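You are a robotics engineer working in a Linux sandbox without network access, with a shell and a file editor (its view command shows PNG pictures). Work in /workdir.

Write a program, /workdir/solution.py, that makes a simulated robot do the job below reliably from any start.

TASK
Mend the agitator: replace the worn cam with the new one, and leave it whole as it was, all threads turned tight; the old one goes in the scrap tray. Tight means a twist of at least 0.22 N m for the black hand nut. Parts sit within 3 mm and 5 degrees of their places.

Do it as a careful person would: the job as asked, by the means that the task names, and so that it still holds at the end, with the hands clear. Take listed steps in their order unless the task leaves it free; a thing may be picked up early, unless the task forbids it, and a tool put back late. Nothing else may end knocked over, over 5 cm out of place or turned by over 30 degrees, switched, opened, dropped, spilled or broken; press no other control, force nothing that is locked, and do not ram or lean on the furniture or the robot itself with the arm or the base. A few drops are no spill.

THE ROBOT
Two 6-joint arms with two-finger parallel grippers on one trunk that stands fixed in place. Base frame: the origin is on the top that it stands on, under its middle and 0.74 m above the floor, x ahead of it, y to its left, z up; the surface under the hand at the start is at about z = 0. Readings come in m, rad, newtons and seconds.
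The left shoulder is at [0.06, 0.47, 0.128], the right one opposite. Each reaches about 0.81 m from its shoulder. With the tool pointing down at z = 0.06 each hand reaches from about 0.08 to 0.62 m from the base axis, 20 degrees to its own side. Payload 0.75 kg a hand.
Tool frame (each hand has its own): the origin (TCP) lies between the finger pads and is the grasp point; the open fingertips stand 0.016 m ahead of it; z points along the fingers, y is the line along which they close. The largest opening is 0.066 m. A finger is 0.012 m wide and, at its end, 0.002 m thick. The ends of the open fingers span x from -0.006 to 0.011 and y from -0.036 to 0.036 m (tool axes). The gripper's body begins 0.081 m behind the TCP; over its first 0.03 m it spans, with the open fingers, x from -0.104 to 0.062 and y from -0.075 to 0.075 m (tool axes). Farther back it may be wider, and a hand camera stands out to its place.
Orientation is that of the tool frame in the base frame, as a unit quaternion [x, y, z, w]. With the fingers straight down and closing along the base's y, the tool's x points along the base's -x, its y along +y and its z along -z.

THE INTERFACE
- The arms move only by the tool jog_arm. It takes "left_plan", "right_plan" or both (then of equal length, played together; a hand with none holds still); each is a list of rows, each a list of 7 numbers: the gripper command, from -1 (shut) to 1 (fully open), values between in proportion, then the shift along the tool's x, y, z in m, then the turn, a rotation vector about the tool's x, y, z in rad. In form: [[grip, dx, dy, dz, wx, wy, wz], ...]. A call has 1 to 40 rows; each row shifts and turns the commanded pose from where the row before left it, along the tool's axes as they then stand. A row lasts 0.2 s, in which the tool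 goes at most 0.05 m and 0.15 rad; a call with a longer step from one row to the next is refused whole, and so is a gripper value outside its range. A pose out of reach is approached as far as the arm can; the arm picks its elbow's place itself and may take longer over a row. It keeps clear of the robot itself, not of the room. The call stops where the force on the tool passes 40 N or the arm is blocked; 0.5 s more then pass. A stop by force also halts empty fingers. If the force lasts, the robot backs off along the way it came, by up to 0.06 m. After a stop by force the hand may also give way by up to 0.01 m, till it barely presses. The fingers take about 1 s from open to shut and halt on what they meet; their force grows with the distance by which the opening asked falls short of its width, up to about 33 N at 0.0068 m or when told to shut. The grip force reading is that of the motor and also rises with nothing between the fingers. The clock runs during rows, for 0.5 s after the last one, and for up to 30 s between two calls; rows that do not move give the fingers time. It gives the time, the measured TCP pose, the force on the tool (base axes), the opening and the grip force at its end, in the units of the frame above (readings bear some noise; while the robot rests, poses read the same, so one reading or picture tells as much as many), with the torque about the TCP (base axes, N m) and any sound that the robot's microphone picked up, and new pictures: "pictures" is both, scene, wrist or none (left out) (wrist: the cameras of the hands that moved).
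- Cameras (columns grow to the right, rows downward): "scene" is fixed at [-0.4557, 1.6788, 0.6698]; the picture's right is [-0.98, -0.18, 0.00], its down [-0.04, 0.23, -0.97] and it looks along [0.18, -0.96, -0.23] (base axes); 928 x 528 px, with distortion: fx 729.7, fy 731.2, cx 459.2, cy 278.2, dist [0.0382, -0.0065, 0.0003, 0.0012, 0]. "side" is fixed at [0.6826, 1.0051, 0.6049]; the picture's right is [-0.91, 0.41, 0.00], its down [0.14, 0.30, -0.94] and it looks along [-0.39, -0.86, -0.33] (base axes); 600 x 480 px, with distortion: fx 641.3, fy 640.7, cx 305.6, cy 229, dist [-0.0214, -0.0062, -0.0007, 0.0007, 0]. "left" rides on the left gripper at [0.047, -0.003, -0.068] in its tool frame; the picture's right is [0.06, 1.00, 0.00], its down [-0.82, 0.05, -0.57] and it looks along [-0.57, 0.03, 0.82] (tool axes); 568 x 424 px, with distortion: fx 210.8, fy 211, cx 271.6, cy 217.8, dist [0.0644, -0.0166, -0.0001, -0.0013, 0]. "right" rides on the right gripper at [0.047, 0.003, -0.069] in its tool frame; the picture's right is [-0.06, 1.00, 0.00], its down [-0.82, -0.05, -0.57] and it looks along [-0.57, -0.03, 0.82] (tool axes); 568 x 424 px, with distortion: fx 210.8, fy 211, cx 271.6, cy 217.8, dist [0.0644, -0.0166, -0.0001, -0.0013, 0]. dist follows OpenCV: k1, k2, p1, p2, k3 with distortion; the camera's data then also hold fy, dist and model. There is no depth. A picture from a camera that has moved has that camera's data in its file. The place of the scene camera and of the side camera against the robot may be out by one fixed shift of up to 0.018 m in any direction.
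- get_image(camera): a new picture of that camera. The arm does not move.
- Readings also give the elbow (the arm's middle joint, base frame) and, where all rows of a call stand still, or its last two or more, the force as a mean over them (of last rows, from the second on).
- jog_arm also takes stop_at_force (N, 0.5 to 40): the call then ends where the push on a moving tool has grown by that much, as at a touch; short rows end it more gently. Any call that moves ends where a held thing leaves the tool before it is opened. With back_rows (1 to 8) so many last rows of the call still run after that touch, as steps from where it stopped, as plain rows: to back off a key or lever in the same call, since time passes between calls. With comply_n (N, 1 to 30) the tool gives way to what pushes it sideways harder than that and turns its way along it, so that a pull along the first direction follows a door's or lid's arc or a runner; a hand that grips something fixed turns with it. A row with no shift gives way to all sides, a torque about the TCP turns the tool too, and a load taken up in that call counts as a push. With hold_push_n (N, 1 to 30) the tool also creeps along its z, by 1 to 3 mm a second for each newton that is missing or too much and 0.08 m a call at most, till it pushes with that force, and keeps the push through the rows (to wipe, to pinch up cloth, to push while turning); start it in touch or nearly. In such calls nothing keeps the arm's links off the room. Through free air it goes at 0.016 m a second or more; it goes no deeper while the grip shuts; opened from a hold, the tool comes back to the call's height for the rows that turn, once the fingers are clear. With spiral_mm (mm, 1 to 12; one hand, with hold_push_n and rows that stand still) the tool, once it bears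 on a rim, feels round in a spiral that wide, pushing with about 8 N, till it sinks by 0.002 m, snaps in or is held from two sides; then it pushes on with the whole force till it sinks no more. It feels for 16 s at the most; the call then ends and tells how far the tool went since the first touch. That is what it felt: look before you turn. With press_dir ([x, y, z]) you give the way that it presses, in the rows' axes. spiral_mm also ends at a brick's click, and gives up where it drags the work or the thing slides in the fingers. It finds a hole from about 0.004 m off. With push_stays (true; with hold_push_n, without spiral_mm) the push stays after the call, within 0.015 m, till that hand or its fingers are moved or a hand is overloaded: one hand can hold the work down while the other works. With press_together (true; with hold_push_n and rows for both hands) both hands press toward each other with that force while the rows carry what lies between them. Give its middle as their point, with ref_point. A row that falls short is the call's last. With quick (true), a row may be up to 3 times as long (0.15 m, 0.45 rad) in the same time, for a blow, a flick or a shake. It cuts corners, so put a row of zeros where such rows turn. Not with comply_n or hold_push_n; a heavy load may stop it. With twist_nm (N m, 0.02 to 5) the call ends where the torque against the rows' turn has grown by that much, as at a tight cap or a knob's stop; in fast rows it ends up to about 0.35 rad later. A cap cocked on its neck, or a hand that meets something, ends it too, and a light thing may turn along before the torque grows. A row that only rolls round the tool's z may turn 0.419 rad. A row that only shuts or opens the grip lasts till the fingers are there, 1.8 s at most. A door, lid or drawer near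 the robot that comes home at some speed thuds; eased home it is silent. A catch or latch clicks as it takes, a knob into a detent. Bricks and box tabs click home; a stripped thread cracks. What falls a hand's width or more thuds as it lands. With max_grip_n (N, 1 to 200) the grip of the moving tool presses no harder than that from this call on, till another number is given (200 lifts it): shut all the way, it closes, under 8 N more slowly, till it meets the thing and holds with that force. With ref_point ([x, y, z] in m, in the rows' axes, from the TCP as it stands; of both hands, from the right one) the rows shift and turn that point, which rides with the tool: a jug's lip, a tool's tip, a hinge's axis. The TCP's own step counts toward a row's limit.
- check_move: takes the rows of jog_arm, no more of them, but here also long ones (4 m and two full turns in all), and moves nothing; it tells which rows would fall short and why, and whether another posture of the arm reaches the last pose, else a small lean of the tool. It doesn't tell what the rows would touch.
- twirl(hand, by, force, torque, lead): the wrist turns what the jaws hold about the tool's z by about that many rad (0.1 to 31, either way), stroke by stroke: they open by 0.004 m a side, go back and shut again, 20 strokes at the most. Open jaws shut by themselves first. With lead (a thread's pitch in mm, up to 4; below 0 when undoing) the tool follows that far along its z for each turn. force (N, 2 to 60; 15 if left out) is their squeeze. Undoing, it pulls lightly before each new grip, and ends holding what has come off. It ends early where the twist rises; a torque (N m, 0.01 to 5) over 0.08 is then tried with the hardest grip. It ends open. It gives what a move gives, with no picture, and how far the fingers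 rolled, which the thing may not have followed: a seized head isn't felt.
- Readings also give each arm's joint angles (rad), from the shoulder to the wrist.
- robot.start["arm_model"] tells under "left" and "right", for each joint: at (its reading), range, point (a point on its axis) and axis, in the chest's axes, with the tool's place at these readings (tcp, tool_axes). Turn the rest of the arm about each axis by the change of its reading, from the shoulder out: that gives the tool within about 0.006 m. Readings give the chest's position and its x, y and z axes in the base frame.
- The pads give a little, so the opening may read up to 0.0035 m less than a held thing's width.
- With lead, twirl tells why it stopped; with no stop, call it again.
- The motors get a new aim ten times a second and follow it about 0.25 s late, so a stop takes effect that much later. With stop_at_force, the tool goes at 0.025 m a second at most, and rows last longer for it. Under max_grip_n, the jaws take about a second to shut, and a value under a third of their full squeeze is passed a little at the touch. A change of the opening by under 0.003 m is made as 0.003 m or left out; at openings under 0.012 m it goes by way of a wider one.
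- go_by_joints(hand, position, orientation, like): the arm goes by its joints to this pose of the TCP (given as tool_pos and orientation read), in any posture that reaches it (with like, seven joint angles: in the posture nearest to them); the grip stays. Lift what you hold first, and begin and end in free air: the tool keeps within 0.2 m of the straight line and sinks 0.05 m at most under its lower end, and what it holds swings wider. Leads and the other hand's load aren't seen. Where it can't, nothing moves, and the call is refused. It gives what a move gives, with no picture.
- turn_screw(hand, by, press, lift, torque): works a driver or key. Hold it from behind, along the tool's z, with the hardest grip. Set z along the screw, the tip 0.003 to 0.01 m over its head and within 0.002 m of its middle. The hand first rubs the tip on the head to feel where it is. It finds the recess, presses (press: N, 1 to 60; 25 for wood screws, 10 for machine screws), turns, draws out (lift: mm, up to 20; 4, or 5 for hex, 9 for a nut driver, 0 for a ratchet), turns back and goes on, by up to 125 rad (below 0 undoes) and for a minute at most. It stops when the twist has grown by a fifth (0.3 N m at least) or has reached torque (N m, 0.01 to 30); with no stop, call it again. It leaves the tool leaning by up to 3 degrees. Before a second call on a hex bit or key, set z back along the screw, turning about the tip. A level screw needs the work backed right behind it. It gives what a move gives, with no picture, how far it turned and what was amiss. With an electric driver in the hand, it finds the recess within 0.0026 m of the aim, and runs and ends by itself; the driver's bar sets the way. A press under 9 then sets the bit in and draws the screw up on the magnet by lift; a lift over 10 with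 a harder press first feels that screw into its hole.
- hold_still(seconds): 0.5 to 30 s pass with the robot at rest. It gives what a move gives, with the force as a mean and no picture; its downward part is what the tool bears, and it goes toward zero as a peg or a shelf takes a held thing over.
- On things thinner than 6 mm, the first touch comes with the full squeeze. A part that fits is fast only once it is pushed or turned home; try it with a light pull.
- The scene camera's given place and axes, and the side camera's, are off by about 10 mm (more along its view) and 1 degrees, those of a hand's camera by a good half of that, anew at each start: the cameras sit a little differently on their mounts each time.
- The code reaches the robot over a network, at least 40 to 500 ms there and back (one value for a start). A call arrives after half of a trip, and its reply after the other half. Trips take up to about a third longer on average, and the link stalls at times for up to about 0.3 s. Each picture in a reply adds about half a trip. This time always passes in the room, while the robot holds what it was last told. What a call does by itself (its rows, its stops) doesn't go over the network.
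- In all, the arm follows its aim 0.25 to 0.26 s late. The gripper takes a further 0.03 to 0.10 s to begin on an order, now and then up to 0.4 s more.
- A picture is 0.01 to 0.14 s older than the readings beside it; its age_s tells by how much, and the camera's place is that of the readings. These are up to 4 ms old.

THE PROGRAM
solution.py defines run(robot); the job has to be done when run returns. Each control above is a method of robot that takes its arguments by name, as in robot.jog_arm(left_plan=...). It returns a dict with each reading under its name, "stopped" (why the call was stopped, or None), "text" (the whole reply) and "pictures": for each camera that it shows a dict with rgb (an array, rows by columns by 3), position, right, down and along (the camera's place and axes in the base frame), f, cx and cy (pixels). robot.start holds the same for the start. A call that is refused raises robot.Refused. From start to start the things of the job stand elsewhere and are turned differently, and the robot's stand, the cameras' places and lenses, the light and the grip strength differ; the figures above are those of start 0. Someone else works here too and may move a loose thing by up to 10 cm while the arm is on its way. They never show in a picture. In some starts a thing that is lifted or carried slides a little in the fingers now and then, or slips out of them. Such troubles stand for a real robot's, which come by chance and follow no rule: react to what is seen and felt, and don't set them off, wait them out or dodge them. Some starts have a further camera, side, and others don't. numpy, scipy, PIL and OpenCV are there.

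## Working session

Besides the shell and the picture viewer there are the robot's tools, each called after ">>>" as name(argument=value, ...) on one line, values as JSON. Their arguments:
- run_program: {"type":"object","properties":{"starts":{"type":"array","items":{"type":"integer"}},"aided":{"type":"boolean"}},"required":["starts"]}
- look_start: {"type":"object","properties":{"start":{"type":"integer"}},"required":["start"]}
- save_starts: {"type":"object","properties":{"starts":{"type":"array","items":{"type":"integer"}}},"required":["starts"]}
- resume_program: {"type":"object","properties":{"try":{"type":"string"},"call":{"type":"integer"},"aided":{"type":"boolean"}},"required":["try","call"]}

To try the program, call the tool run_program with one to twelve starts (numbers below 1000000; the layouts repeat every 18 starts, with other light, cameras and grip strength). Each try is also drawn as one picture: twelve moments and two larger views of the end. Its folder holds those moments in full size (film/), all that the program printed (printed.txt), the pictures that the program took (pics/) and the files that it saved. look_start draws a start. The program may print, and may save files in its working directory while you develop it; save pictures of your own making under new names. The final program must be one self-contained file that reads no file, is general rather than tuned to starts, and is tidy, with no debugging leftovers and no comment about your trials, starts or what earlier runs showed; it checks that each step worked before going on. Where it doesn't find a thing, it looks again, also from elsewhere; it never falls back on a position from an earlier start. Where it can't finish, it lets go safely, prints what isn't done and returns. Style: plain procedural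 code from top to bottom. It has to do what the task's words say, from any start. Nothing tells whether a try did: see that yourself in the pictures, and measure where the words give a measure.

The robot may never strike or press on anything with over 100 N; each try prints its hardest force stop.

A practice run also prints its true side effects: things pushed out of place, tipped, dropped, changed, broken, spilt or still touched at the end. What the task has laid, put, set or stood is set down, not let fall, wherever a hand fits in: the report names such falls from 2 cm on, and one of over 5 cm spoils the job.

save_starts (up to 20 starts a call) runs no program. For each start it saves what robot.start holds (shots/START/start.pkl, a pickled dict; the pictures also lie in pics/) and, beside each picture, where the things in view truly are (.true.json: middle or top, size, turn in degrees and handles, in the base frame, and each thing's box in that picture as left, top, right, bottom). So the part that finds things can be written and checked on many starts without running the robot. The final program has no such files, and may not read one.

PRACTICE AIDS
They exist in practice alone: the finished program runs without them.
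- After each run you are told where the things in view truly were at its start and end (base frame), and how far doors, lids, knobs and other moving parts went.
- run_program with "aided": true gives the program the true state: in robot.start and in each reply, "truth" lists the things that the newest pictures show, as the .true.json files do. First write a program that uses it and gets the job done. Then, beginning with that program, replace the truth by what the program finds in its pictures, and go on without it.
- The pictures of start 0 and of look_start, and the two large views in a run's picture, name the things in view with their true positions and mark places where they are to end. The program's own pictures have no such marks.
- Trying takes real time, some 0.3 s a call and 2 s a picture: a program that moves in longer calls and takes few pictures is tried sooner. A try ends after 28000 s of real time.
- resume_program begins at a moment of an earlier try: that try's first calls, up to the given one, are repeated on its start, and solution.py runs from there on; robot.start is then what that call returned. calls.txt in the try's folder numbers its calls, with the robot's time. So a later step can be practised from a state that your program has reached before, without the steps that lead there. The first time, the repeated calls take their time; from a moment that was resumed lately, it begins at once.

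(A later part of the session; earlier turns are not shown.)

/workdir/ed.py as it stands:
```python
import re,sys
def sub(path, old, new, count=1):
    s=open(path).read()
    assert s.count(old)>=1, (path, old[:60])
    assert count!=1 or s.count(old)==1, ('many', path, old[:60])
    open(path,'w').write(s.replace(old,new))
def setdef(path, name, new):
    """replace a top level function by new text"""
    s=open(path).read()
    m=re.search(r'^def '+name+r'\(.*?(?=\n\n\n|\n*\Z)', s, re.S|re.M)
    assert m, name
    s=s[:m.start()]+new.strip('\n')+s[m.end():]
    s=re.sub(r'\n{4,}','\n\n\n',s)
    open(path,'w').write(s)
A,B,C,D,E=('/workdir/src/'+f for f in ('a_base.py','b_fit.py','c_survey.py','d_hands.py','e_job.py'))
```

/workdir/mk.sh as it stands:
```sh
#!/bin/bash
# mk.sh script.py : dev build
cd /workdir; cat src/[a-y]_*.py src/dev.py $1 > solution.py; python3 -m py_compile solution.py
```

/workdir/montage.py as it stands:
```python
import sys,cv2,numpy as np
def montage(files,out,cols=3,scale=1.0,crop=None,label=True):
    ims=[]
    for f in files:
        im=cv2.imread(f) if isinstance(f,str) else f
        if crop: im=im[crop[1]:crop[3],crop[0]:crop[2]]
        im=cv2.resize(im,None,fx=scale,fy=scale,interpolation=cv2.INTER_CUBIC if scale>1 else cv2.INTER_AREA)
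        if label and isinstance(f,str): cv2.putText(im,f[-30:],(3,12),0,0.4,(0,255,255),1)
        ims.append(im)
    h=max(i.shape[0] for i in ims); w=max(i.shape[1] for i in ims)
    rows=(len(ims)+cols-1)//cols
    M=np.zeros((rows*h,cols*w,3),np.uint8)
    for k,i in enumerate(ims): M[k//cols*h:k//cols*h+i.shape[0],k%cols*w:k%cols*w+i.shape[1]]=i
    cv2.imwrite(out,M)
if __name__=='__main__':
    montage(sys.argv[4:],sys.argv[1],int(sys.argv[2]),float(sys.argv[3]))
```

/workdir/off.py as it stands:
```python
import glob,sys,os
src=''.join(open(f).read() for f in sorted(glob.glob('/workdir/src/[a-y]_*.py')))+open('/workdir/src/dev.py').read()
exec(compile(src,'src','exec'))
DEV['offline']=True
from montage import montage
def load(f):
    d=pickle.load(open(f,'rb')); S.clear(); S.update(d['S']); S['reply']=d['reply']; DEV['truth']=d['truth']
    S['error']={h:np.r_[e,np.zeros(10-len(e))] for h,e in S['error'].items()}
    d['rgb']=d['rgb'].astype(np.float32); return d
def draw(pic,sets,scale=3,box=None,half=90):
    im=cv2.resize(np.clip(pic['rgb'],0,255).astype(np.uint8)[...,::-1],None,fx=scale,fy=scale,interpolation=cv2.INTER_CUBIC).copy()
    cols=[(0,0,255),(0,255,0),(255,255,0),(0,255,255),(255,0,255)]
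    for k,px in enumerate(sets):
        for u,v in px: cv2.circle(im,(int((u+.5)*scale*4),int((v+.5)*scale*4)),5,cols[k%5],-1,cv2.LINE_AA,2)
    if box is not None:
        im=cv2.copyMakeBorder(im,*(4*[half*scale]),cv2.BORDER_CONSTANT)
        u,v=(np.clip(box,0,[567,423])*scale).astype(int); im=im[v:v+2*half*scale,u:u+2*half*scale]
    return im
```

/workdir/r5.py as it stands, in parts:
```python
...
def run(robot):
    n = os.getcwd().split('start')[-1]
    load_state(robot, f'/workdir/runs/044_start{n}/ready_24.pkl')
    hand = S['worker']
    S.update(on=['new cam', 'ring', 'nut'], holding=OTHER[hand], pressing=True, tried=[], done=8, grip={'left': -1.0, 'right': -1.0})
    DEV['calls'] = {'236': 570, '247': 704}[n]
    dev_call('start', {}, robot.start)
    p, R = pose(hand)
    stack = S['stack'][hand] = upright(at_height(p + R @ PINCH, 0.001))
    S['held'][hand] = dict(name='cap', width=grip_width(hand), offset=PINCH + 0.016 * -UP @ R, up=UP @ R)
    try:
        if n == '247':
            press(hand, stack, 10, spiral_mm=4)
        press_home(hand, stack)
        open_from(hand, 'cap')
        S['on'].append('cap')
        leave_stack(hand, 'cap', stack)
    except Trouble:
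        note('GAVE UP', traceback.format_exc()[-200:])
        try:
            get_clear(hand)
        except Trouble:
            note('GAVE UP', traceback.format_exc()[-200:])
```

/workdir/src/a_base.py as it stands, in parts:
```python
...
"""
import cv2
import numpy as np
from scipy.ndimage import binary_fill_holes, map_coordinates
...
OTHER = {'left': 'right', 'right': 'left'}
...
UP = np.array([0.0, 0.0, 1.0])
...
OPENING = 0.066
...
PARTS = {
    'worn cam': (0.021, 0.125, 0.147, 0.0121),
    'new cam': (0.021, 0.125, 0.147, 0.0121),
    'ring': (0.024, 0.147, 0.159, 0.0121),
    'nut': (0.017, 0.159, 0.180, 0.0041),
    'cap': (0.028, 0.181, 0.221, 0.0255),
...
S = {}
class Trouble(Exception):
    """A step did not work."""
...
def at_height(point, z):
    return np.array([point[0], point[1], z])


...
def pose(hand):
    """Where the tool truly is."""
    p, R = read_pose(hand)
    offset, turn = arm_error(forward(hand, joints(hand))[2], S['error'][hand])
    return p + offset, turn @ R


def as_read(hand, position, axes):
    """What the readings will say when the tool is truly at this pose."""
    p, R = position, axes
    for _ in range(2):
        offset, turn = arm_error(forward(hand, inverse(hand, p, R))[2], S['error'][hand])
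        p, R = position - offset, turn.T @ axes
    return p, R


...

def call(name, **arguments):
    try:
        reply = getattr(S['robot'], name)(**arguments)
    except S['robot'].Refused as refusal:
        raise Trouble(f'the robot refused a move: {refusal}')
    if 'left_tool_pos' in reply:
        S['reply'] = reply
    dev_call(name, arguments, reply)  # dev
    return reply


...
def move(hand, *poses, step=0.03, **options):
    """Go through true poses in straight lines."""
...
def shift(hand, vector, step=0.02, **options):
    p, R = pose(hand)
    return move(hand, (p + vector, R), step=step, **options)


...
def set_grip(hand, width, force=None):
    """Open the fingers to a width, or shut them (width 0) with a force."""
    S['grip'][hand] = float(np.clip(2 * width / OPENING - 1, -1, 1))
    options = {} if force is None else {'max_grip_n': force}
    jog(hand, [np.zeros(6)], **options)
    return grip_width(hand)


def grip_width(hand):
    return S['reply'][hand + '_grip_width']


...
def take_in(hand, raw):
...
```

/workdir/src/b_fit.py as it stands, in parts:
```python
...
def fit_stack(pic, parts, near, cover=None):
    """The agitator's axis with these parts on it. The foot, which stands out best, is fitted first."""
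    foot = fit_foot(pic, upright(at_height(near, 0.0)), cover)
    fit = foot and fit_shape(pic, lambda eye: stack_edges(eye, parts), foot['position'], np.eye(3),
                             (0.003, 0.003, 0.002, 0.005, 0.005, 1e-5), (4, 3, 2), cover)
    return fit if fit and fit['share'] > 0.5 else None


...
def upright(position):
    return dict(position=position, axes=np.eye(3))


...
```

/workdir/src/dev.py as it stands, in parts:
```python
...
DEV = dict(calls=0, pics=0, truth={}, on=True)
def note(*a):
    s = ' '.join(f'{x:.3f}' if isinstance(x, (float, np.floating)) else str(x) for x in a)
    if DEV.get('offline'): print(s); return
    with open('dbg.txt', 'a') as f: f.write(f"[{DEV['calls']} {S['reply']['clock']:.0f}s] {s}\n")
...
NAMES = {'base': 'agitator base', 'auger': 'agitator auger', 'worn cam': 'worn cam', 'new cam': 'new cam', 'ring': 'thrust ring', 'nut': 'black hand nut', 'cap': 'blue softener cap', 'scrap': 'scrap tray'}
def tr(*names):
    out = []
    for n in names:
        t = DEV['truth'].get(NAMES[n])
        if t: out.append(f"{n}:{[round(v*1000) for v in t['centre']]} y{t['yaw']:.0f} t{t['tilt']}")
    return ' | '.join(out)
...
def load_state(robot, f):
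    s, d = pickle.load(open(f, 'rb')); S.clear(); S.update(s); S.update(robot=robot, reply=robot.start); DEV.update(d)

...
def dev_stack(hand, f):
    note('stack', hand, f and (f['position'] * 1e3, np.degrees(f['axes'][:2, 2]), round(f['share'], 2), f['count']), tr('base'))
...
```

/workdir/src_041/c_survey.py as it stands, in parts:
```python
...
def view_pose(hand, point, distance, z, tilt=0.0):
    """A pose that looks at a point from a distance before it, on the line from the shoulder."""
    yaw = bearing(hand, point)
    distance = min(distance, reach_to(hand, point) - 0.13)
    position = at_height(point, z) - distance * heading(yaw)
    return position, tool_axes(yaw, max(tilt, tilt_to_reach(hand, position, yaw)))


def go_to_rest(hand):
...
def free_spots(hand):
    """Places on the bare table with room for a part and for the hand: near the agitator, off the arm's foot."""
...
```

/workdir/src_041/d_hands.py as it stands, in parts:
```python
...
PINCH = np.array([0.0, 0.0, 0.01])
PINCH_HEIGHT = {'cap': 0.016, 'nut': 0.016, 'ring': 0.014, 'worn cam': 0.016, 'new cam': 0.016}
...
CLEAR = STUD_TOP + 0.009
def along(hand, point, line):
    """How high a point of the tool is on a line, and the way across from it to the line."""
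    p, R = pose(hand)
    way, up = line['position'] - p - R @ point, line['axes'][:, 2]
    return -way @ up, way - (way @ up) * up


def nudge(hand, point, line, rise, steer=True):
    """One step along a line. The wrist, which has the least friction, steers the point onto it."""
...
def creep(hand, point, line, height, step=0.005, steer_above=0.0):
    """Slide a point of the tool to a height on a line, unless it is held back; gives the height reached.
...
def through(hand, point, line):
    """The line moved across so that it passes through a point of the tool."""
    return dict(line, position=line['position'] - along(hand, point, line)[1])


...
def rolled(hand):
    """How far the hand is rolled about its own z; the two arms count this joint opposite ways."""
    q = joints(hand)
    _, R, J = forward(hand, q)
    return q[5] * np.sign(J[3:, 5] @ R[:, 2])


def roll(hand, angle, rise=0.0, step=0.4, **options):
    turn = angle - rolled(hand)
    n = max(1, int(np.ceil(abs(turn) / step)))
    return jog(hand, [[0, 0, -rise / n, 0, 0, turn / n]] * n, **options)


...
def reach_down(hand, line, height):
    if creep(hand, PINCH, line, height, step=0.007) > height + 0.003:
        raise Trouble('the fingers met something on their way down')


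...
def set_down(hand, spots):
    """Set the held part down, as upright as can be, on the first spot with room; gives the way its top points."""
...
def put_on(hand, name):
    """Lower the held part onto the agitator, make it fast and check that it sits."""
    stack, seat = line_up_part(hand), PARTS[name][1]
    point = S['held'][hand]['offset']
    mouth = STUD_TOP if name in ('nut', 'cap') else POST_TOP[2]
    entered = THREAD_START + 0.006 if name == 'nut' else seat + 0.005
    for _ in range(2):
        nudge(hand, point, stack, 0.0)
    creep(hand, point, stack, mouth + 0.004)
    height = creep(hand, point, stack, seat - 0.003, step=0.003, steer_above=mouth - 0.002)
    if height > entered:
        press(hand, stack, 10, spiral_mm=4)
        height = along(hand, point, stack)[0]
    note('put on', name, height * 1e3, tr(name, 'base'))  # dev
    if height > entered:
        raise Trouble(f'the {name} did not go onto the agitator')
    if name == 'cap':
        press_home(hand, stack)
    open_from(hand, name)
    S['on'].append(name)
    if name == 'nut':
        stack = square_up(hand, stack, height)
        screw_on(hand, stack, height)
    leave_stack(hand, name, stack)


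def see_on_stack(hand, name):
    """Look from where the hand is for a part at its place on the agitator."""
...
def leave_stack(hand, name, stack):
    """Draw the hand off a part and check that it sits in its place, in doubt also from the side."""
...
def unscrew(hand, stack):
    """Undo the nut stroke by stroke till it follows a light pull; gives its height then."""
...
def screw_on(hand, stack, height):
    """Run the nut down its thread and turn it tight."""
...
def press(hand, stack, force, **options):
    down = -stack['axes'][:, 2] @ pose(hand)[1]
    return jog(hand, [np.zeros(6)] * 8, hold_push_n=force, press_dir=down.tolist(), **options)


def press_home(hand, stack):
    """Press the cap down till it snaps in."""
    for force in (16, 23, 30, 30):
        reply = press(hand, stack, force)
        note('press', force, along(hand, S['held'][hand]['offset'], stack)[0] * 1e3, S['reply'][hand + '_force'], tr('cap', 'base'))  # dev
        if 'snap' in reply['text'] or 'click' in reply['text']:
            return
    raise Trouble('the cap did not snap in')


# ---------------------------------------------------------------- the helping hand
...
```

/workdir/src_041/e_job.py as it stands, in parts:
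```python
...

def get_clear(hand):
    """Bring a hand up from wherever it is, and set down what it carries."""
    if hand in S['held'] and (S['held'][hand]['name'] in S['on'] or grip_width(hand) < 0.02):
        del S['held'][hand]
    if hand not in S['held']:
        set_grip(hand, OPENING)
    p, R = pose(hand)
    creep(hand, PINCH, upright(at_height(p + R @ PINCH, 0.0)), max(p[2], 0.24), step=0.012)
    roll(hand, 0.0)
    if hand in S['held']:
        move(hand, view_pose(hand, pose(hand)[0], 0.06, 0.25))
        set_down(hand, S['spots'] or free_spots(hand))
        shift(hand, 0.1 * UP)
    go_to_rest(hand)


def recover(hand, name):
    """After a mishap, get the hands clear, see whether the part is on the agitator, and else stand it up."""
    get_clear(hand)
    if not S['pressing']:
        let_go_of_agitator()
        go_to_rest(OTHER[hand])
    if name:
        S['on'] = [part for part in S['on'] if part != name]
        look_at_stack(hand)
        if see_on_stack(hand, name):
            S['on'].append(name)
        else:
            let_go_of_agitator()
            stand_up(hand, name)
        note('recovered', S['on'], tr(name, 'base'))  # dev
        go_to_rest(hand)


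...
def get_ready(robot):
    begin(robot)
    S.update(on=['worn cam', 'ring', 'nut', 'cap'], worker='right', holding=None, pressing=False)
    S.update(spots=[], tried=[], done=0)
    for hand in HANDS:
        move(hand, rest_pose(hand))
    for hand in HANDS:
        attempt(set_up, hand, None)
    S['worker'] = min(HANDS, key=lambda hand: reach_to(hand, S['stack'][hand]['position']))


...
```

```bash
cd /workdir && cp -r src src_043 && python3 - <<'EOF'
exec(open('/workdir/ed.py').read())
sub(A,"""        S['reply'] = reply
    dev_call""","""        S['reply'] = reply
    for sound in re.findall('snap|click|pop', ' '.join(re.findall('heard.*', reply['text']))):
        S['snapped'] = sound != 'pop'
    dev_call""")
sub(A,"def call(name, **arguments):\n",'def call(name, **arguments):\n    """Use a control of the robot, keep its readings, and listen for the cap snapping in or popping out."""\n')
sub(A,"import cv2\n","import re\n\nimport cv2\n")
sub(D,"""    if height > entered:
        press(hand, stack, 10, spiral_mm=4)
        height = along(hand, point, stack)[0]
""","""    if height > entered:
        press(hand, stack, 10, spiral_mm=4)
        height = along(hand, point, stack)[0]
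""")
sub(D,"""    for _ in range(2):
        nudge(hand, point, stack, 0.0)
    creep(hand, point, stack, mouth + 0.004)""","""    S['snapped'] = False
    for _ in range(2):
        nudge(hand, point, stack, 0.0)
    creep(hand, point, stack, mouth + 0.004)""")
sub(D,"""        screw_on(hand, stack, height)
    leave_stack(hand, name, stack)
""","""        screw_on(hand, stack, height)
    leave_stack(hand, name, stack)
    if name == 'cap' and not S['snapped']:
        raise Trouble('the cap is not snapped in')
""")
setdef(D,'press_home','''def press_home(hand, stack):
    """Press the cap down till it snaps in. Then ease off, or the opened fingers would sink under its rim."""
    for force in (16, 23, 30, 30):
        press(hand, stack, force)
        note('press', force, along(hand, S['held'][hand]['offset'], stack)[0] * 1e3, S['reply'][hand + '_force'], tr('cap', 'base'))  # dev
        if S['snapped']:
            break
    press(hand, stack, 1)
    note('eased', along(hand, S['held'][hand]['offset'], stack)[0] * 1e3, S['reply'][hand + '_force'], tr('cap', 'base'))  # dev
''')
setdef(E,'get_clear','''def get_clear(hand):
    """Bring a hand up from wherever it is, and set down what it carries; what sticks fast stays where it is."""
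    held = S['held'].get(hand)
    if not held or held['name'] in S['on'] or grip_width(hand) < 0.02 or not comes_up(hand):
        S['held'].pop(hand, None)
        set_grip(hand, OPENING)
        comes_up(hand)
    roll(hand, 0.0)
    if hand in S['held']:
        move(hand, view_pose(hand, pose(hand)[0], 0.06, 0.25))
        set_down(hand, S['spots'] or free_spots(hand))
        shift(hand, 0.1 * UP)
    go_to_rest(hand)
''')
sub(E,"def get_clear(hand):",'''def comes_up(hand):
    """Raise the hand gently till it is higher than the agitator; tells whether it got there."""
    p, R = pose(hand)
    return creep(hand, PINCH, upright(at_height(p + R @ PINCH, 0.0)), max(p[2], 0.24), step=0.012) > 0.235


def get_clear(hand):''')
sub(E,'''def recover(hand, name):
    """After a mishap, get the hands clear, see whether the part is on the agitator, and else stand it up."""
    get_clear(hand)
    if not S['pressing']:''','''def recover(hand, name, keep_hold):
    """After a mishap, get the hands clear, see whether the part is on the agitator, and else stand it up."""
    get_clear(hand)
    if not (keep_hold and S['pressing']):''')
sub(E,"recover(hand, name)\n            step","recover(hand, name, keep_hold=tries < 3)\n            step")
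sub(E,"S.update(spots=[], tried=[], done=0)","S.update(spots=[], tried=[], snapped=False, done=0)")
s=open('r5.py').read()
s=s.replace("tried=[], done=8,","tried=[], done=8, snapped=False,")
s=s.replace("        leave_stack(hand, 'cap', stack)\n","        leave_stack(hand, 'cap', stack)\n        note('snapped', S['snapped'])\n")
open('r5.py','w').write(s)
EOF
./mk.sh r5.py
```

```text
(no output)
```

>>> resume_program(try="043_start236", call=570, aided=true)

```text
start 236: the program ran to its end; ended at 711 s after 12 calls; force stops 0; side effects: agitator auger is still touched; picture: runs/047_start236/film.png
truly, at the start (base frame, m): agitator base middle [0.228, -0.017, 0.096], turned -127.0 degrees; agitator auger middle [0.228, -0.017, 0.09], turned -127.0 degrees; new cam middle [0.295, 0.285, 0.016], turned -90.0 degrees; thrust ring middle [0.228, -0.017, 0.153], turned -127.0 degrees; black hand nut middle [0.228, -0.017, 0.169], turned -127.0 degrees; blue softener cap middle [0.228, -0.017, 0.201], turned -127.0 degrees; worn cam middle [0.228, -0.017, 0.136], turned -127.0 degrees; scrap tray top [0.307, -0.251, 0.005], turned -83.0 degrees; scrap tray middle [0.307, -0.251, 0.015], turned -83.0 degrees; spares tray middle [0.315, 0.24, 0.007], turned -90.0 degrees; agitator leaflet middle [0.528, -0.023, 0.133], turned -93.0 degrees
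truly, at the end (base frame, m): agitator base middle [0.233, -0.024, 0.096], turned -128.0 degrees; agitator auger middle [0.233, -0.024, 0.09], turned -130.0 degrees; new cam middle [0.233, -0.024, 0.136], turned -131.0 degrees; thrust ring middle [0.233, -0.024, 0.153], turned -121.0 degrees; black hand nut middle [0.233, -0.024, 0.169], turned -173.0 degrees; blue softener cap middle [0.233, -0.024, 0.201], turned -126.0 degrees; worn cam middle [0.305, -0.25, 0.016], turned -154.0 degrees; scrap tray top [0.307, -0.251, 0.005], turned -83.0 degrees; scrap tray middle [0.307, -0.251, 0.015], turned -83.0 degrees; agitator leaflet middle [0.528, -0.023, 0.133], turned -93.0 degrees; spares tray middle [0.315, 0.24, 0.007], turned -90.0 degrees
```

>>> resume_program(try="043_start247", call=704, aided=true)

```text
start 247: the program ran to its end; ended at 1002 s after 13 calls; force stops 0; side effects: agitator auger is still touched; picture: runs/048_start247/film.png
truly, at the start (base frame, m): agitator base middle [0.26, 0.025, 0.096], turned -89.0 degrees; agitator auger middle [0.26, 0.025, 0.09], turned -89.0 degrees; new cam middle [0.245, 0.335, 0.016], turned -90.0 degrees; thrust ring middle [0.26, 0.025, 0.153], turned -89.0 degrees; black hand nut middle [0.26, 0.025, 0.169], turned -89.0 degrees; blue softener cap middle [0.26, 0.025, 0.201], turned -89.0 degrees; worn cam middle [0.26, 0.025, 0.136], turned -89.0 degrees; scrap tray top [0.245, -0.17, 0.005], turned -110.0 degrees; scrap tray middle [0.245, -0.17, 0.015], turned -110.0 degrees; agitator leaflet middle [0.485, 0.007, 0.133], turned -88.0 degrees; spares tray middle [0.265, 0.29, 0.007], turned -90.0 degrees
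truly, at the end (base frame, m): agitator base middle [0.264, 0.034, 0.096], turned -131.0 degrees; agitator auger middle [0.265, 0.034, 0.09], turned -86.0 degrees; new cam middle [0.264, 0.033, 0.136], turned -132.0 degrees; thrust ring middle [0.264, 0.034, 0.153], turned -94.0 degrees; black hand nut middle [0.264, 0.034, 0.169], turned -19.0 degrees; blue softener cap middle [0.264, 0.034, 0.201], turned -98.0 degrees; worn cam middle [0.242, -0.182, 0.016], turned -95.0 degrees; scrap tray top [0.245, -0.17, 0.005], turned -110.0 degrees; agitator leaflet middle [0.485, 0.007, 0.133], turned -88.0 degrees; scrap tray middle [0.245, -0.17, 0.015], turned -110.0 degrees; spares tray middle [0.265, 0.29, 0.007], turned -90.0 degrees
```

```bash
cd /workdir && for d in $(ls -d runs/*/ | tail -2); do echo $d; grep -v "head pan, tilt: \[0.133, 1.101\]'\]" $d/dbg.txt | cut -c1-230; done
```

```text
runs/047_start236/
[571 697s]    cam yaw [-131, -130, -128] 8 _run_module_as_main/_run_code/<module>
[571 697s]    . sta H [-0.7, 2.0, 17.4] W [0.0, 4.0, 6.6] 0.055 [222.5  -14.65 209.45] base:[233. -24.  96.] y-128 t0 | cap:[233. -24. 202.] y-127 t0
[572 700s]    . jog H [-1.5, 2.6, 16.4] W [-1.6, 0.3, 16.8] 0.055 [222.42 -15.39 209.32] base:[233. -24.  96.] y-128 t0 | cap:[233. -24. 202.] y-127 t0
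[572 700s] press 16 182.382 [-1.6, 0.3, 16.8] cap:[233, -24, 202] y-127 t0 | base:[233, -24, 96] y-128 t0
[573 702s]    >> jog_arm {'hold_push_n': 23, 'press_dir': [0.09820700854282524, -0.016032889073996737, 0.9950368485342694]} ['head pan, tilt: [0.133, 1.101]', 'heard: snap']
[573 702s]    . jog H [-1.2, 4.2, 17.6] W [-3.4, -2.1, 25.2] 0.055 [222.03 -16.3  207.87] base:[233. -24.  96.] y-128 t0 | cap:[233. -24. 201.] y-126 t0
[573 702s] press 23 180.972 [-3.4, -2.1, 25.2] cap:[233, -24, 201] y-126 t0 | base:[233, -24, 96] y-128 t0
[574 704s]    . jog H [-0.6, 1.0, 16.7] W [-3.4, -2.5, 5.1] 0.055 [222.35 -15.44 207.85] base:[233. -24.  96.] y-128 t0 | cap:[233. -24. 201.] y-126 t0
[574 704s] eased 180.887 [-3.4, -2.5, 5.1] cap:[233, -24, 201] y-126 t0 | base:[233, -24, 96] y-128 t0
[575 705s]    . jog H [-0.4, 1.3, 17.3] W [0.4, 0.8, 1.1] 0.066 [225.54 -15.66 205.41] base:[233. -24.  96.] y-128 t0 | cap:[233. -24. 201.] y-126 t0
[576 706s]    . jog H [-1.8, 2.8, 16.5] W [-3.1, -6.4, -3.0] 0.066 [225.04 -17.48 213.47] base:[233. -24.  96.] y-128 t0 | cap:[233. -24. 201.] y-126 t0
[576 706s]      creep 202.5 [-2.01  0.14] lag 0.0 [-3.77  0.96] Fz -3.000
[577 707s]    . jog H [-1.4, 1.5, 17.1] W [-2.6, -6.9, -3.2] 0.066 [225.75 -16.16 224.77] base:[233. -24.  96.] y-128 t0 | cap:[233. -24. 201.] y-126 t0
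[577 707s]      creep 213.8 [-0.48  0.36] lag 0.0 [-4.04  0.9 ] Fz -3.200
[578 708s]    . jog H [-0.5, 0.8, 17.2] W [-2.5, -6.8, -3.0] 0.066 [226.13 -15.5  238.1 ] base:[233. -24.  96.] y-128 t0 | cap:[233. -24. 201.] y-126 t0
[578 708s]      creep 227.1 [0.27 0.5 ] lag 0.0 [-4.04  0.85] Fz -3.000
[579 708s]    . jog H [-0.3, 1.4, 17.3] W [-2.4, -6.9, -2.9] 0.066 [225.56 -15.55 245.67] base:[233. -24.  96.] y-128 t0 | cap:[233. -24. 201.] y-126 t0
[579 708s]      creep 234.7 [ 0.06 -0.01] lag 0.0 [-4.21  0.85] Fz -2.900
[580 709s]    . jog H [-1.5, 1.5, 16.9] W [-2.7, -7.1, -3.7] 0.066 [225.97 -15.25 248.39] base:[233. -24.  96.] y-128 t0 | cap:[233. -24. 201.] y-126 t0
[580 709s]      creep 237.4 [0.47 0.27] lag 0.0 [-4.2   0.84] Fz -3.700
[581 710s]    . jog H [-0.9, 1.4, 17.3] W [-1.8, -4.6, -2.4] 0.066 [225.7  -15.45 248.67] base:[233. -24.  96.] y-128 t0 | cap:[233. -24. 201.] y-126 t0
[582 711s]    . jog H [-1.9, 1.0, 16.2] W [-1.7, -4.7, -2.3] 0.066 [225.69 -15.35 248.68] base:[233. -24.  96.] y-128 t0 | cap:[233. -24. 201.] y-126 t0
[583 711s]    . get H [-1.9, 1.0, 16.2] W [-1.7, -4.7, -2.3] 0.066 [225.69 -15.35 248.68] base:[233. -24.  96.] y-128 t0 | cap:[233. -24. 201.] y-126 t0
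[583 711s] seated cap (array([0.63, 1.52, 0.44]), array([-0.18,  0.1 ]), np.float64(0.75)) cap:[233, -24, 201] y-126 t0 | base:[233, -24, 96] y-128 t0
[583 711s] snapped True
runs/048_start247/
[705 982s]    base yaw base:[264, 34, 96] y-131 t0 | auger:[265, 34, 90] y-86 t0 | nut:[264, 34, 169] y-19 t0 [3.4, -8.7, 4.7] [-0.1, 3.0, 15.3]
[705 982s]    cam yaw [-132, -86, -131] 8 _run_module_as_main/_run_code/<module>
[705 982s]    . sta H [-0.1, 3.0, 15.3] W [3.4, -8.7, 4.7] 0.053 [271.37  38.06 216.74] base:[264.  34.  96.] y-131 t0 | cap:[264.  34. 210.] y-98 t1
[706 988s]    >> jog_arm {'hold_push_n': 10, 'press_dir': [0.04832844900228038, 0.004277592809695458, 0.9988223381646952], 'spiral_mm': 4} ['the left tool went since the first touch: [-0.0001, 0.0, -0.0012]', 'heard: snap', 'stopp
[706 988s]    . jog H [-0.1, -2.2, 15.8] W [0.2, 1.4, 4.3] 0.053 [271.14  38.12 207.01] base:[264.  34.  96.] y-131 t0 | cap:[264.  34. 201.] y-98 t2
[707 990s]    . jog H [-1.8, -3.7, 15.3] W [1.0, 0.3, 17.6] 0.053 [270.73  38.63 206.98] base:[264.  34.  96.] y-131 t0 | cap:[264.  34. 201.] y-98 t2
[707 990s] press 16 180.083 [1.0, 0.3, 17.6] cap:[264, 34, 201] y-98 t2 | base:[264, 34, 96] y-131 t0
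[708 993s]    . jog H [-0.3, -2.1, 17.0] W [1.1, -1.1, 6.8] 0.053 [271.08  38.13 207.02] base:[264.  34.  96.] y-131 t0 | cap:[264.  34. 201.] y-98 t0
[708 993s] eased 180.087 [1.1, -1.1, 6.8] cap:[264, 34, 201] y-98 t0 | base:[264, 34, 96] y-131 t0
[709 994s]    . jog H [-1.2, 0.2, 15.9] W [-0.3, -0.5, 1.0] 0.066 [271.29  37.92 203.11] base:[264.  34.  96.] y-131 t0 | cap:[264.  34. 201.] y-98 t0
[710 995s]    . jog H [0.2, -1.6, 15.4] W [-3.4, 6.4, -2.3] 0.066 [270.16  39.88 210.27] base:[264.  34.  96.] y-131 t0 | cap:[264.  34. 201.] y-98 t0
[710 995s]      creep 199.3 [-2.39  0.17] lag 4.9 [-4.23 -0.39] Fz -2.300
[711 996s]    . jog H [-0.5, -1.1, 16.3] W [-3.2, 7.0, -3.3] 0.066 [272.    38.17 222.31] base:[264.  34.  96.] y-131 t0 | cap:[264.  34. 201.] y-98 t0
[711 996s]      creep 211.3 [ 0.05 -0.77] lag 0.0 [-4.77 -0.16] Fz -3.300
[712 997s]    . jog H [-0.9, -0.2, 15.5] W [-3.8, 7.1, -3.9] 0.066 [272.9   36.93 233.11] base:[264.  34.  96.] y-131 t0 | cap:[264.  34. 201.] y-98 t0
[712 997s]      creep 222.1 [ 1.56 -1.03] lag 0.0 [-4.76 -0.17] Fz -3.900
[713 998s]    . jog H [-0.8, -0.4, 15.5] W [-3.5, 7.9, -3.9] 0.066 [271.52  36.23 245.87] base:[264.  34.  96.] y-131 t0 | cap:[264.  34. 201.] y-98 t0
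[713 998s]      creep 234.9 [1.51 0.58] lag 0.0 [-4.35 -0.57] Fz -3.900
[714 999s]    . jog H [-0.5, -1.2, 15.8] W [-3.0, 6.5, -3.4] 0.066 [271.53  36.62 246.98] base:[264.  34.  96.] y-131 t0 | cap:[264.  34. 201.] y-98 t0
[714 999s]      creep 236.0 [1.16 0.41] lag 1.6 [-4.35 -0.57] Fz -3.400
[715 1000s]    . jog H [-0.9, 0.0, 15.6] W [-3.4, 7.4, -4.1] 0.066 [270.57  37.93 251.83] base:[264.  34.  96.] y-131 t0 | cap:[264.  34. 201.] y-98 t0
[715 1000s]      creep 240.9 [-0.53  0.68] lag 0.0 [-3.78 -0.53] Fz -4.100
[716 1001s]    . jog H [0.1, -1.6, 15.9] W [-3.5, 7.5, -3.7] 0.066 [271.07  38.02 251.83] base:[264.  34.  96.] y-131 t0 | cap:[264.  34. 201.] y-98 t0
[717 1002s]    . jog H [-2.4, -0.3, 15.8] W [-2.9, 6.6, -4.8] 0.066 [270.97  37.92 251.81] base:[264.  34.  96.] y-131 t0 | cap:[264.  34. 201.] y-98 t0
[718 1002s]    . get H [-2.4, -0.3, 15.8] W [-2.9, 6.6, -4.8] 0.066 [270.97  37.92 251.81] base:[264.  34.  96.] y-131 t0 | cap:[264.  34. 201.] y-98 t0
[718 1002s] seated cap (array([ 1.57, -3.01, -0.18]), array([0.17, 0.03]), np.float64(0.8148148148148148)) cap:[264, 34, 201] y-98 t0 | base:[264, 34, 96] y-131 t0
[718 1002s] snapped True
```

```bash
cd /workdir && cat keep/043_start247/printed.txt; ls keep/043_start247/pics | grep png | tr '\n' ' '; grep -v jog_arm keep/043_start247/calls.txt | awk '{printf "%s:%s:%s ", $1,$2,substr($4,1,3)}'
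```

```text
Trying again because the nut slipped out of the fingers.
Trying again because the fingers met something on their way down.
The nut is tight, at a twist of 0.63 N m.
Trying again because the cap did not snap in.
Trying again because the left arm was stopped: stopped in row 3 (left hand): the force on the tool passed its limit at 40 N (the readings are from after the stop); the commanded pose is now the measured one.
Trying again because the agitator was not seen with the parts that it should carry.
Trying again because the agitator was not seen with the parts that it should carry.
Trying again because the agitator was not seen with the parts that it should carry.
Trying again because the agitator was not seen with the parts that it should carry.
Trying again because the agitator was not seen with the parts that it should carry.
Stopped because the agitator was not seen with the parts that it should carry. Not done: mount the cap, the last look at the agitator.
```

View /workdir/keep/043_start247/film.png

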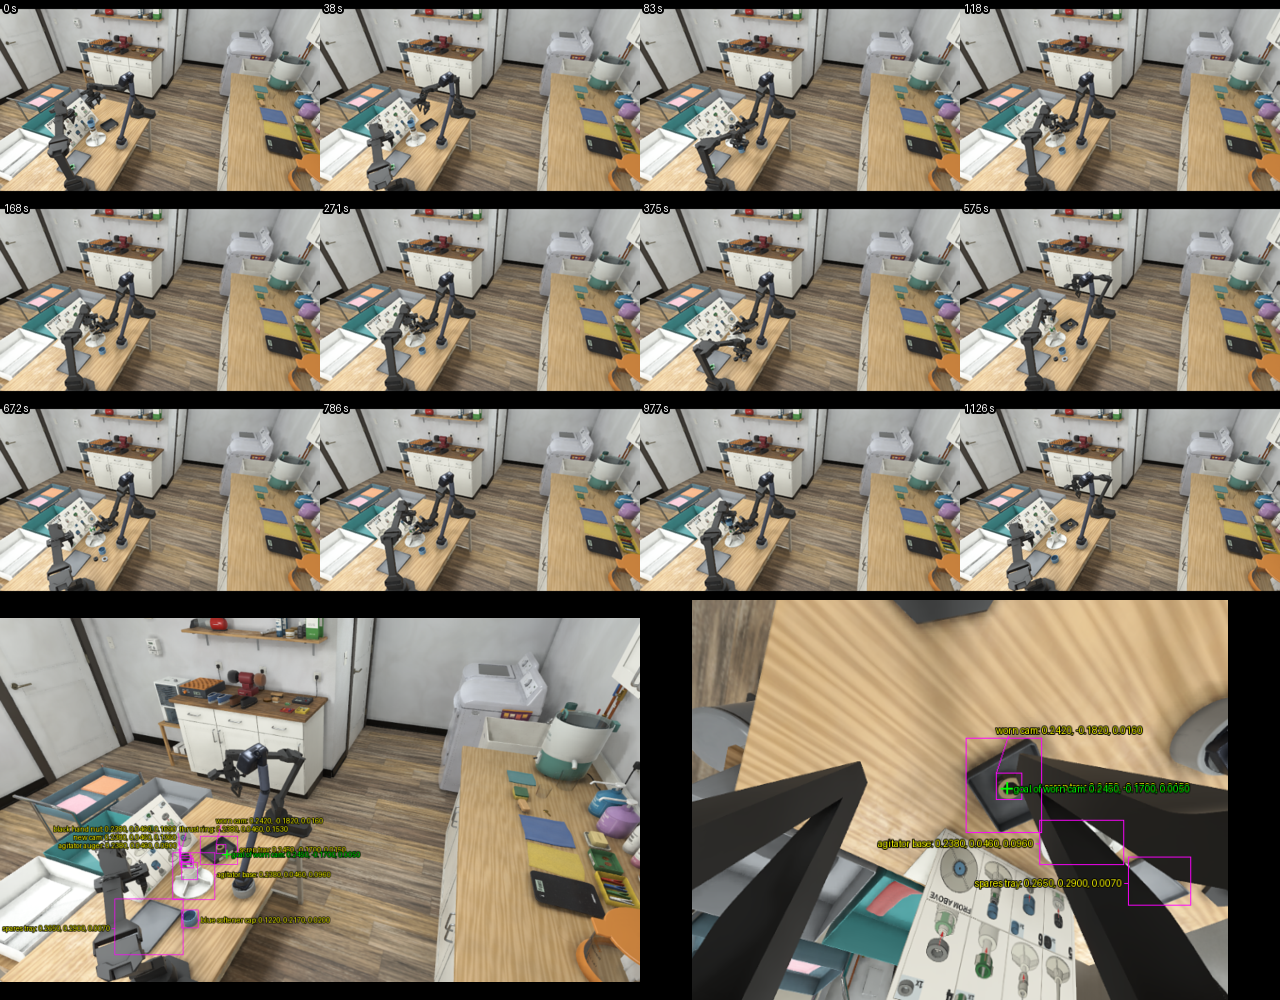

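```bash
cd /workdir && cat t36.py | head -40; cd keep/043_start247/pics && python3 /workdir/montage.py /tmp/m.png 4 0.55 046_left.png 087_left.png 093_left.png 166_left.png 170_left.png 178_left.png 248_left.png 416_left.png 522_left.png 541_left.png 607_left.png 724_left.png
```

```text
exec(open('off.py').read())
import json
from PIL import Image
note=lambda *a: None
dev_fit=lambda *a: None
def from_png(ready, f):
    S.clear(); S.update(pickle.load(open(ready+'/ready_24.pkl','rb'))[0])
    S['reply']=pickle.load(open(ready+'/p010.pkl','rb'))['reply']
    hand=f.split('_')[-1][:-4]; raw=json.load(open(f[:-4]+'.json')); raw['rgb']=np.array(Image.open(f).convert('RGB'))
    pic=take_in(hand,raw)
    S['reply'][hand+'_joint angles']=np.insert(inverse(hand,*pic['read']),2,0)
    return take_in(hand,raw)
if __name__=='__main__':
  for k in '091 094 592 594 600 602 604 609 611 613 615 617 733 735 737 742'.split():
    pic=from_png('runs/035_start222',f'runs/034_start222/pics/{k}_left.png')
    near=np.array([.155,.24,0])
    out=[]
    for fit in (find_part(pic,'cap',near,.05), find_part(pic,'cap',near,.05,lean=.15), find_fallen(pic,'cap',near,.05)):
        out.append('%-46s'%('-' if not fit else '%s %s %.2f %d'%(np.round(fit['position']*1e3),np.round(np.degrees(fit['axes'][:2,2])),fit['share'],fit['count'])))
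    print(k,*out)
```

View /tmp/m.png

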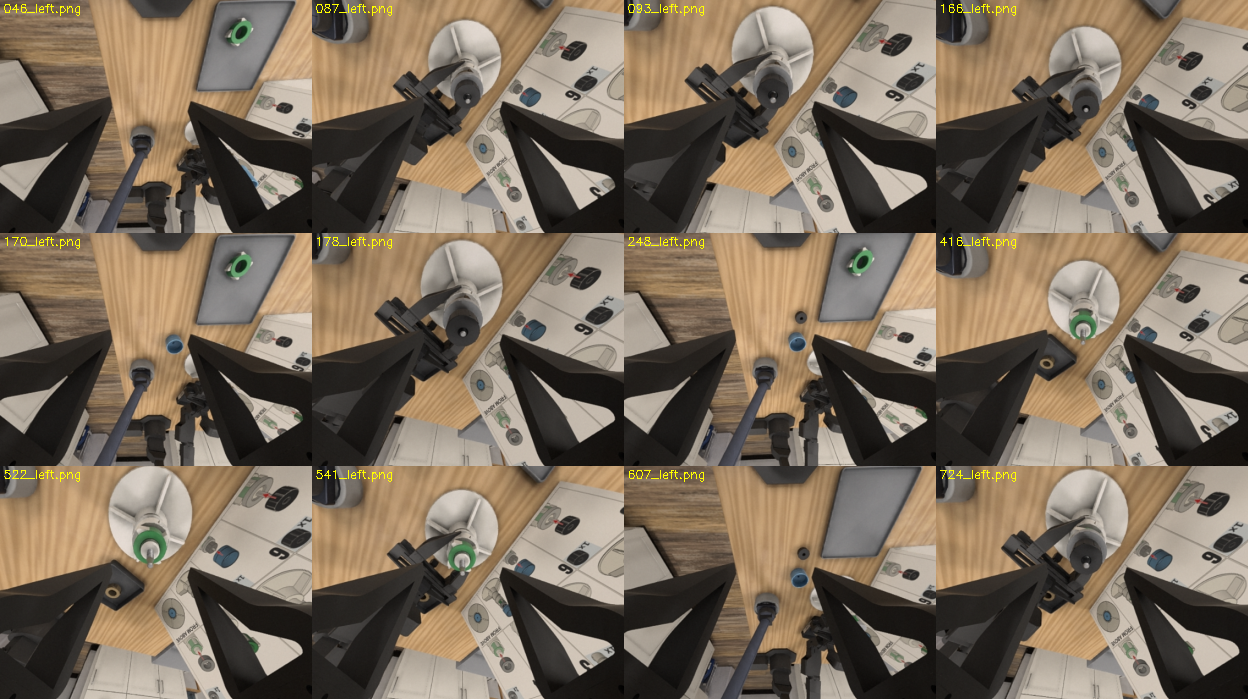

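```bash
cd /workdir && awk '$1>=75 && $1<=200 {printf "%s:%.1f ", $1, $2-p} {p=$2}' keep/043_start247/calls.txt; cat > r6.py <<'EOF'
_dc = dev_call
def fine(*names):
    return ' | '.join(f"{n}:{np.round(np.array(DEV['truth'][NAMES[n]]['centre'])*1e3,1)} y{DEV['truth'][NAMES[n]]['yaw']:.0f} t{DEV['truth'][NAMES[n]]['tilt']}" for n in names if NAMES[n] in DEV['truth'])
def dev_call(name, arguments, reply):
    _dc(name, arguments, reply)
    r, h = S['reply'], S['worker']
    note('   .', traceback.extract_stack()[-4].name[:8], 'H', r[OTHER[h] + '_force'], 'W', r[h + '_force'], 'T', r[h + '_torque'][2], r[h + '_grip_width'], pose(h)[0] * 1e3, round(rolled(h), 2), fine('base', 'nut'))
def run(robot):
    load_state(robot, f'/workdir/runs/044_start247/ready_24.pkl')
    hand = S['worker']
    S.update(on=['worn cam', 'ring', 'nut'], holding=OTHER[hand], pressing=True, tried=[], done=1, snapped=False, grip={'left': 1.0, 'right': -1.0})
    DEV['calls'] = 74
    dev_call('start', {}, robot.start)
    p, R = pose(hand)
    stack = S['stack'][hand] = fit_stack(take_in(hand, robot.start['pictures'][hand]), S['on'], at_height(p + R @ PINCH, 0.001))
    dev_stack(hand, stack)
    try:
        reach_down(hand, stack, PARTS['nut'][1] + PINCH_HEIGHT['nut'])
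        foot = unscrew(hand, stack)
        point = S['held'][hand]['offset']
        note(creep(hand, point, through(hand, point, stack), CLEAR, step=0.007))
    except Trouble:
        note('GAVE UP', traceback.format_exc()[-200:])
EOF
./mk.sh r6.py
```

```text
75:0.2 76:1.1 77:0.9 78:1.0 79:0.9 80:1.0 81:0.9 82:1.0 83:1.1 84:2.3 85:1.0 86:0.9 87:1.0 88:1.1 89:1.5 90:3.4 91:1.1 92:3.8 93:0.9 94:1.1 95:0.9 96:1.3 97:3.8 98:1.1 99:3.9 100:0.9 101:1.3 102:3.8 103:1.2 104:3.7 105:0.9 106:1.0 107:1.7 108:3.8 109:1.1 110:3.7 111:1.2 112:3.7 113:1.2 114:3.7 115:0.9 116:1.2 117:3.7 118:1.2 119:3.7 120:0.9 121:1.0 122:0.9 123:1.2 124:3.7 125:0.9 126:1.2 127:2.2 128:0.9 129:1.0 130:0.9 131:1.0 132:0.9 133:2.3 134:3.4 135:2.9 136:0.3 137:0.4 138:3.3 139:2.2 140:0.2 141:3.1 142:0.2 143:1.3 144:2.2 145:2.1 146:2.2 147:0.3 148:1.0 149:1.0 150:0.9 151:1.0 152:0.9 153:1.0 154:1.1 155:2.4 156:1.1 157:1.7 158:3.3 159:1.1 160:3.8 161:1.1 162:3.7 163:1.2 164:3.7 165:1.2 166:3.7 167:1.2 168:3.7 169:1.0 170:0.9 171:0.9 172:1.7 173:3.7 174:1.1 175:3.8 176:1.0 177:1.0 178:0.9 179:1.2 180:3.7 181:1.2 182:3.7 183:1.0 184:1.1 185:3.8 186:1.2 187:3.7 188:1.0 189:0.9 190:1.0 191:1.1 192:3.7 193:1.0 194:0.9 195:1.0 196:0.9 197:2.4 198:1.3 199:0.2 200:0.5 
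```

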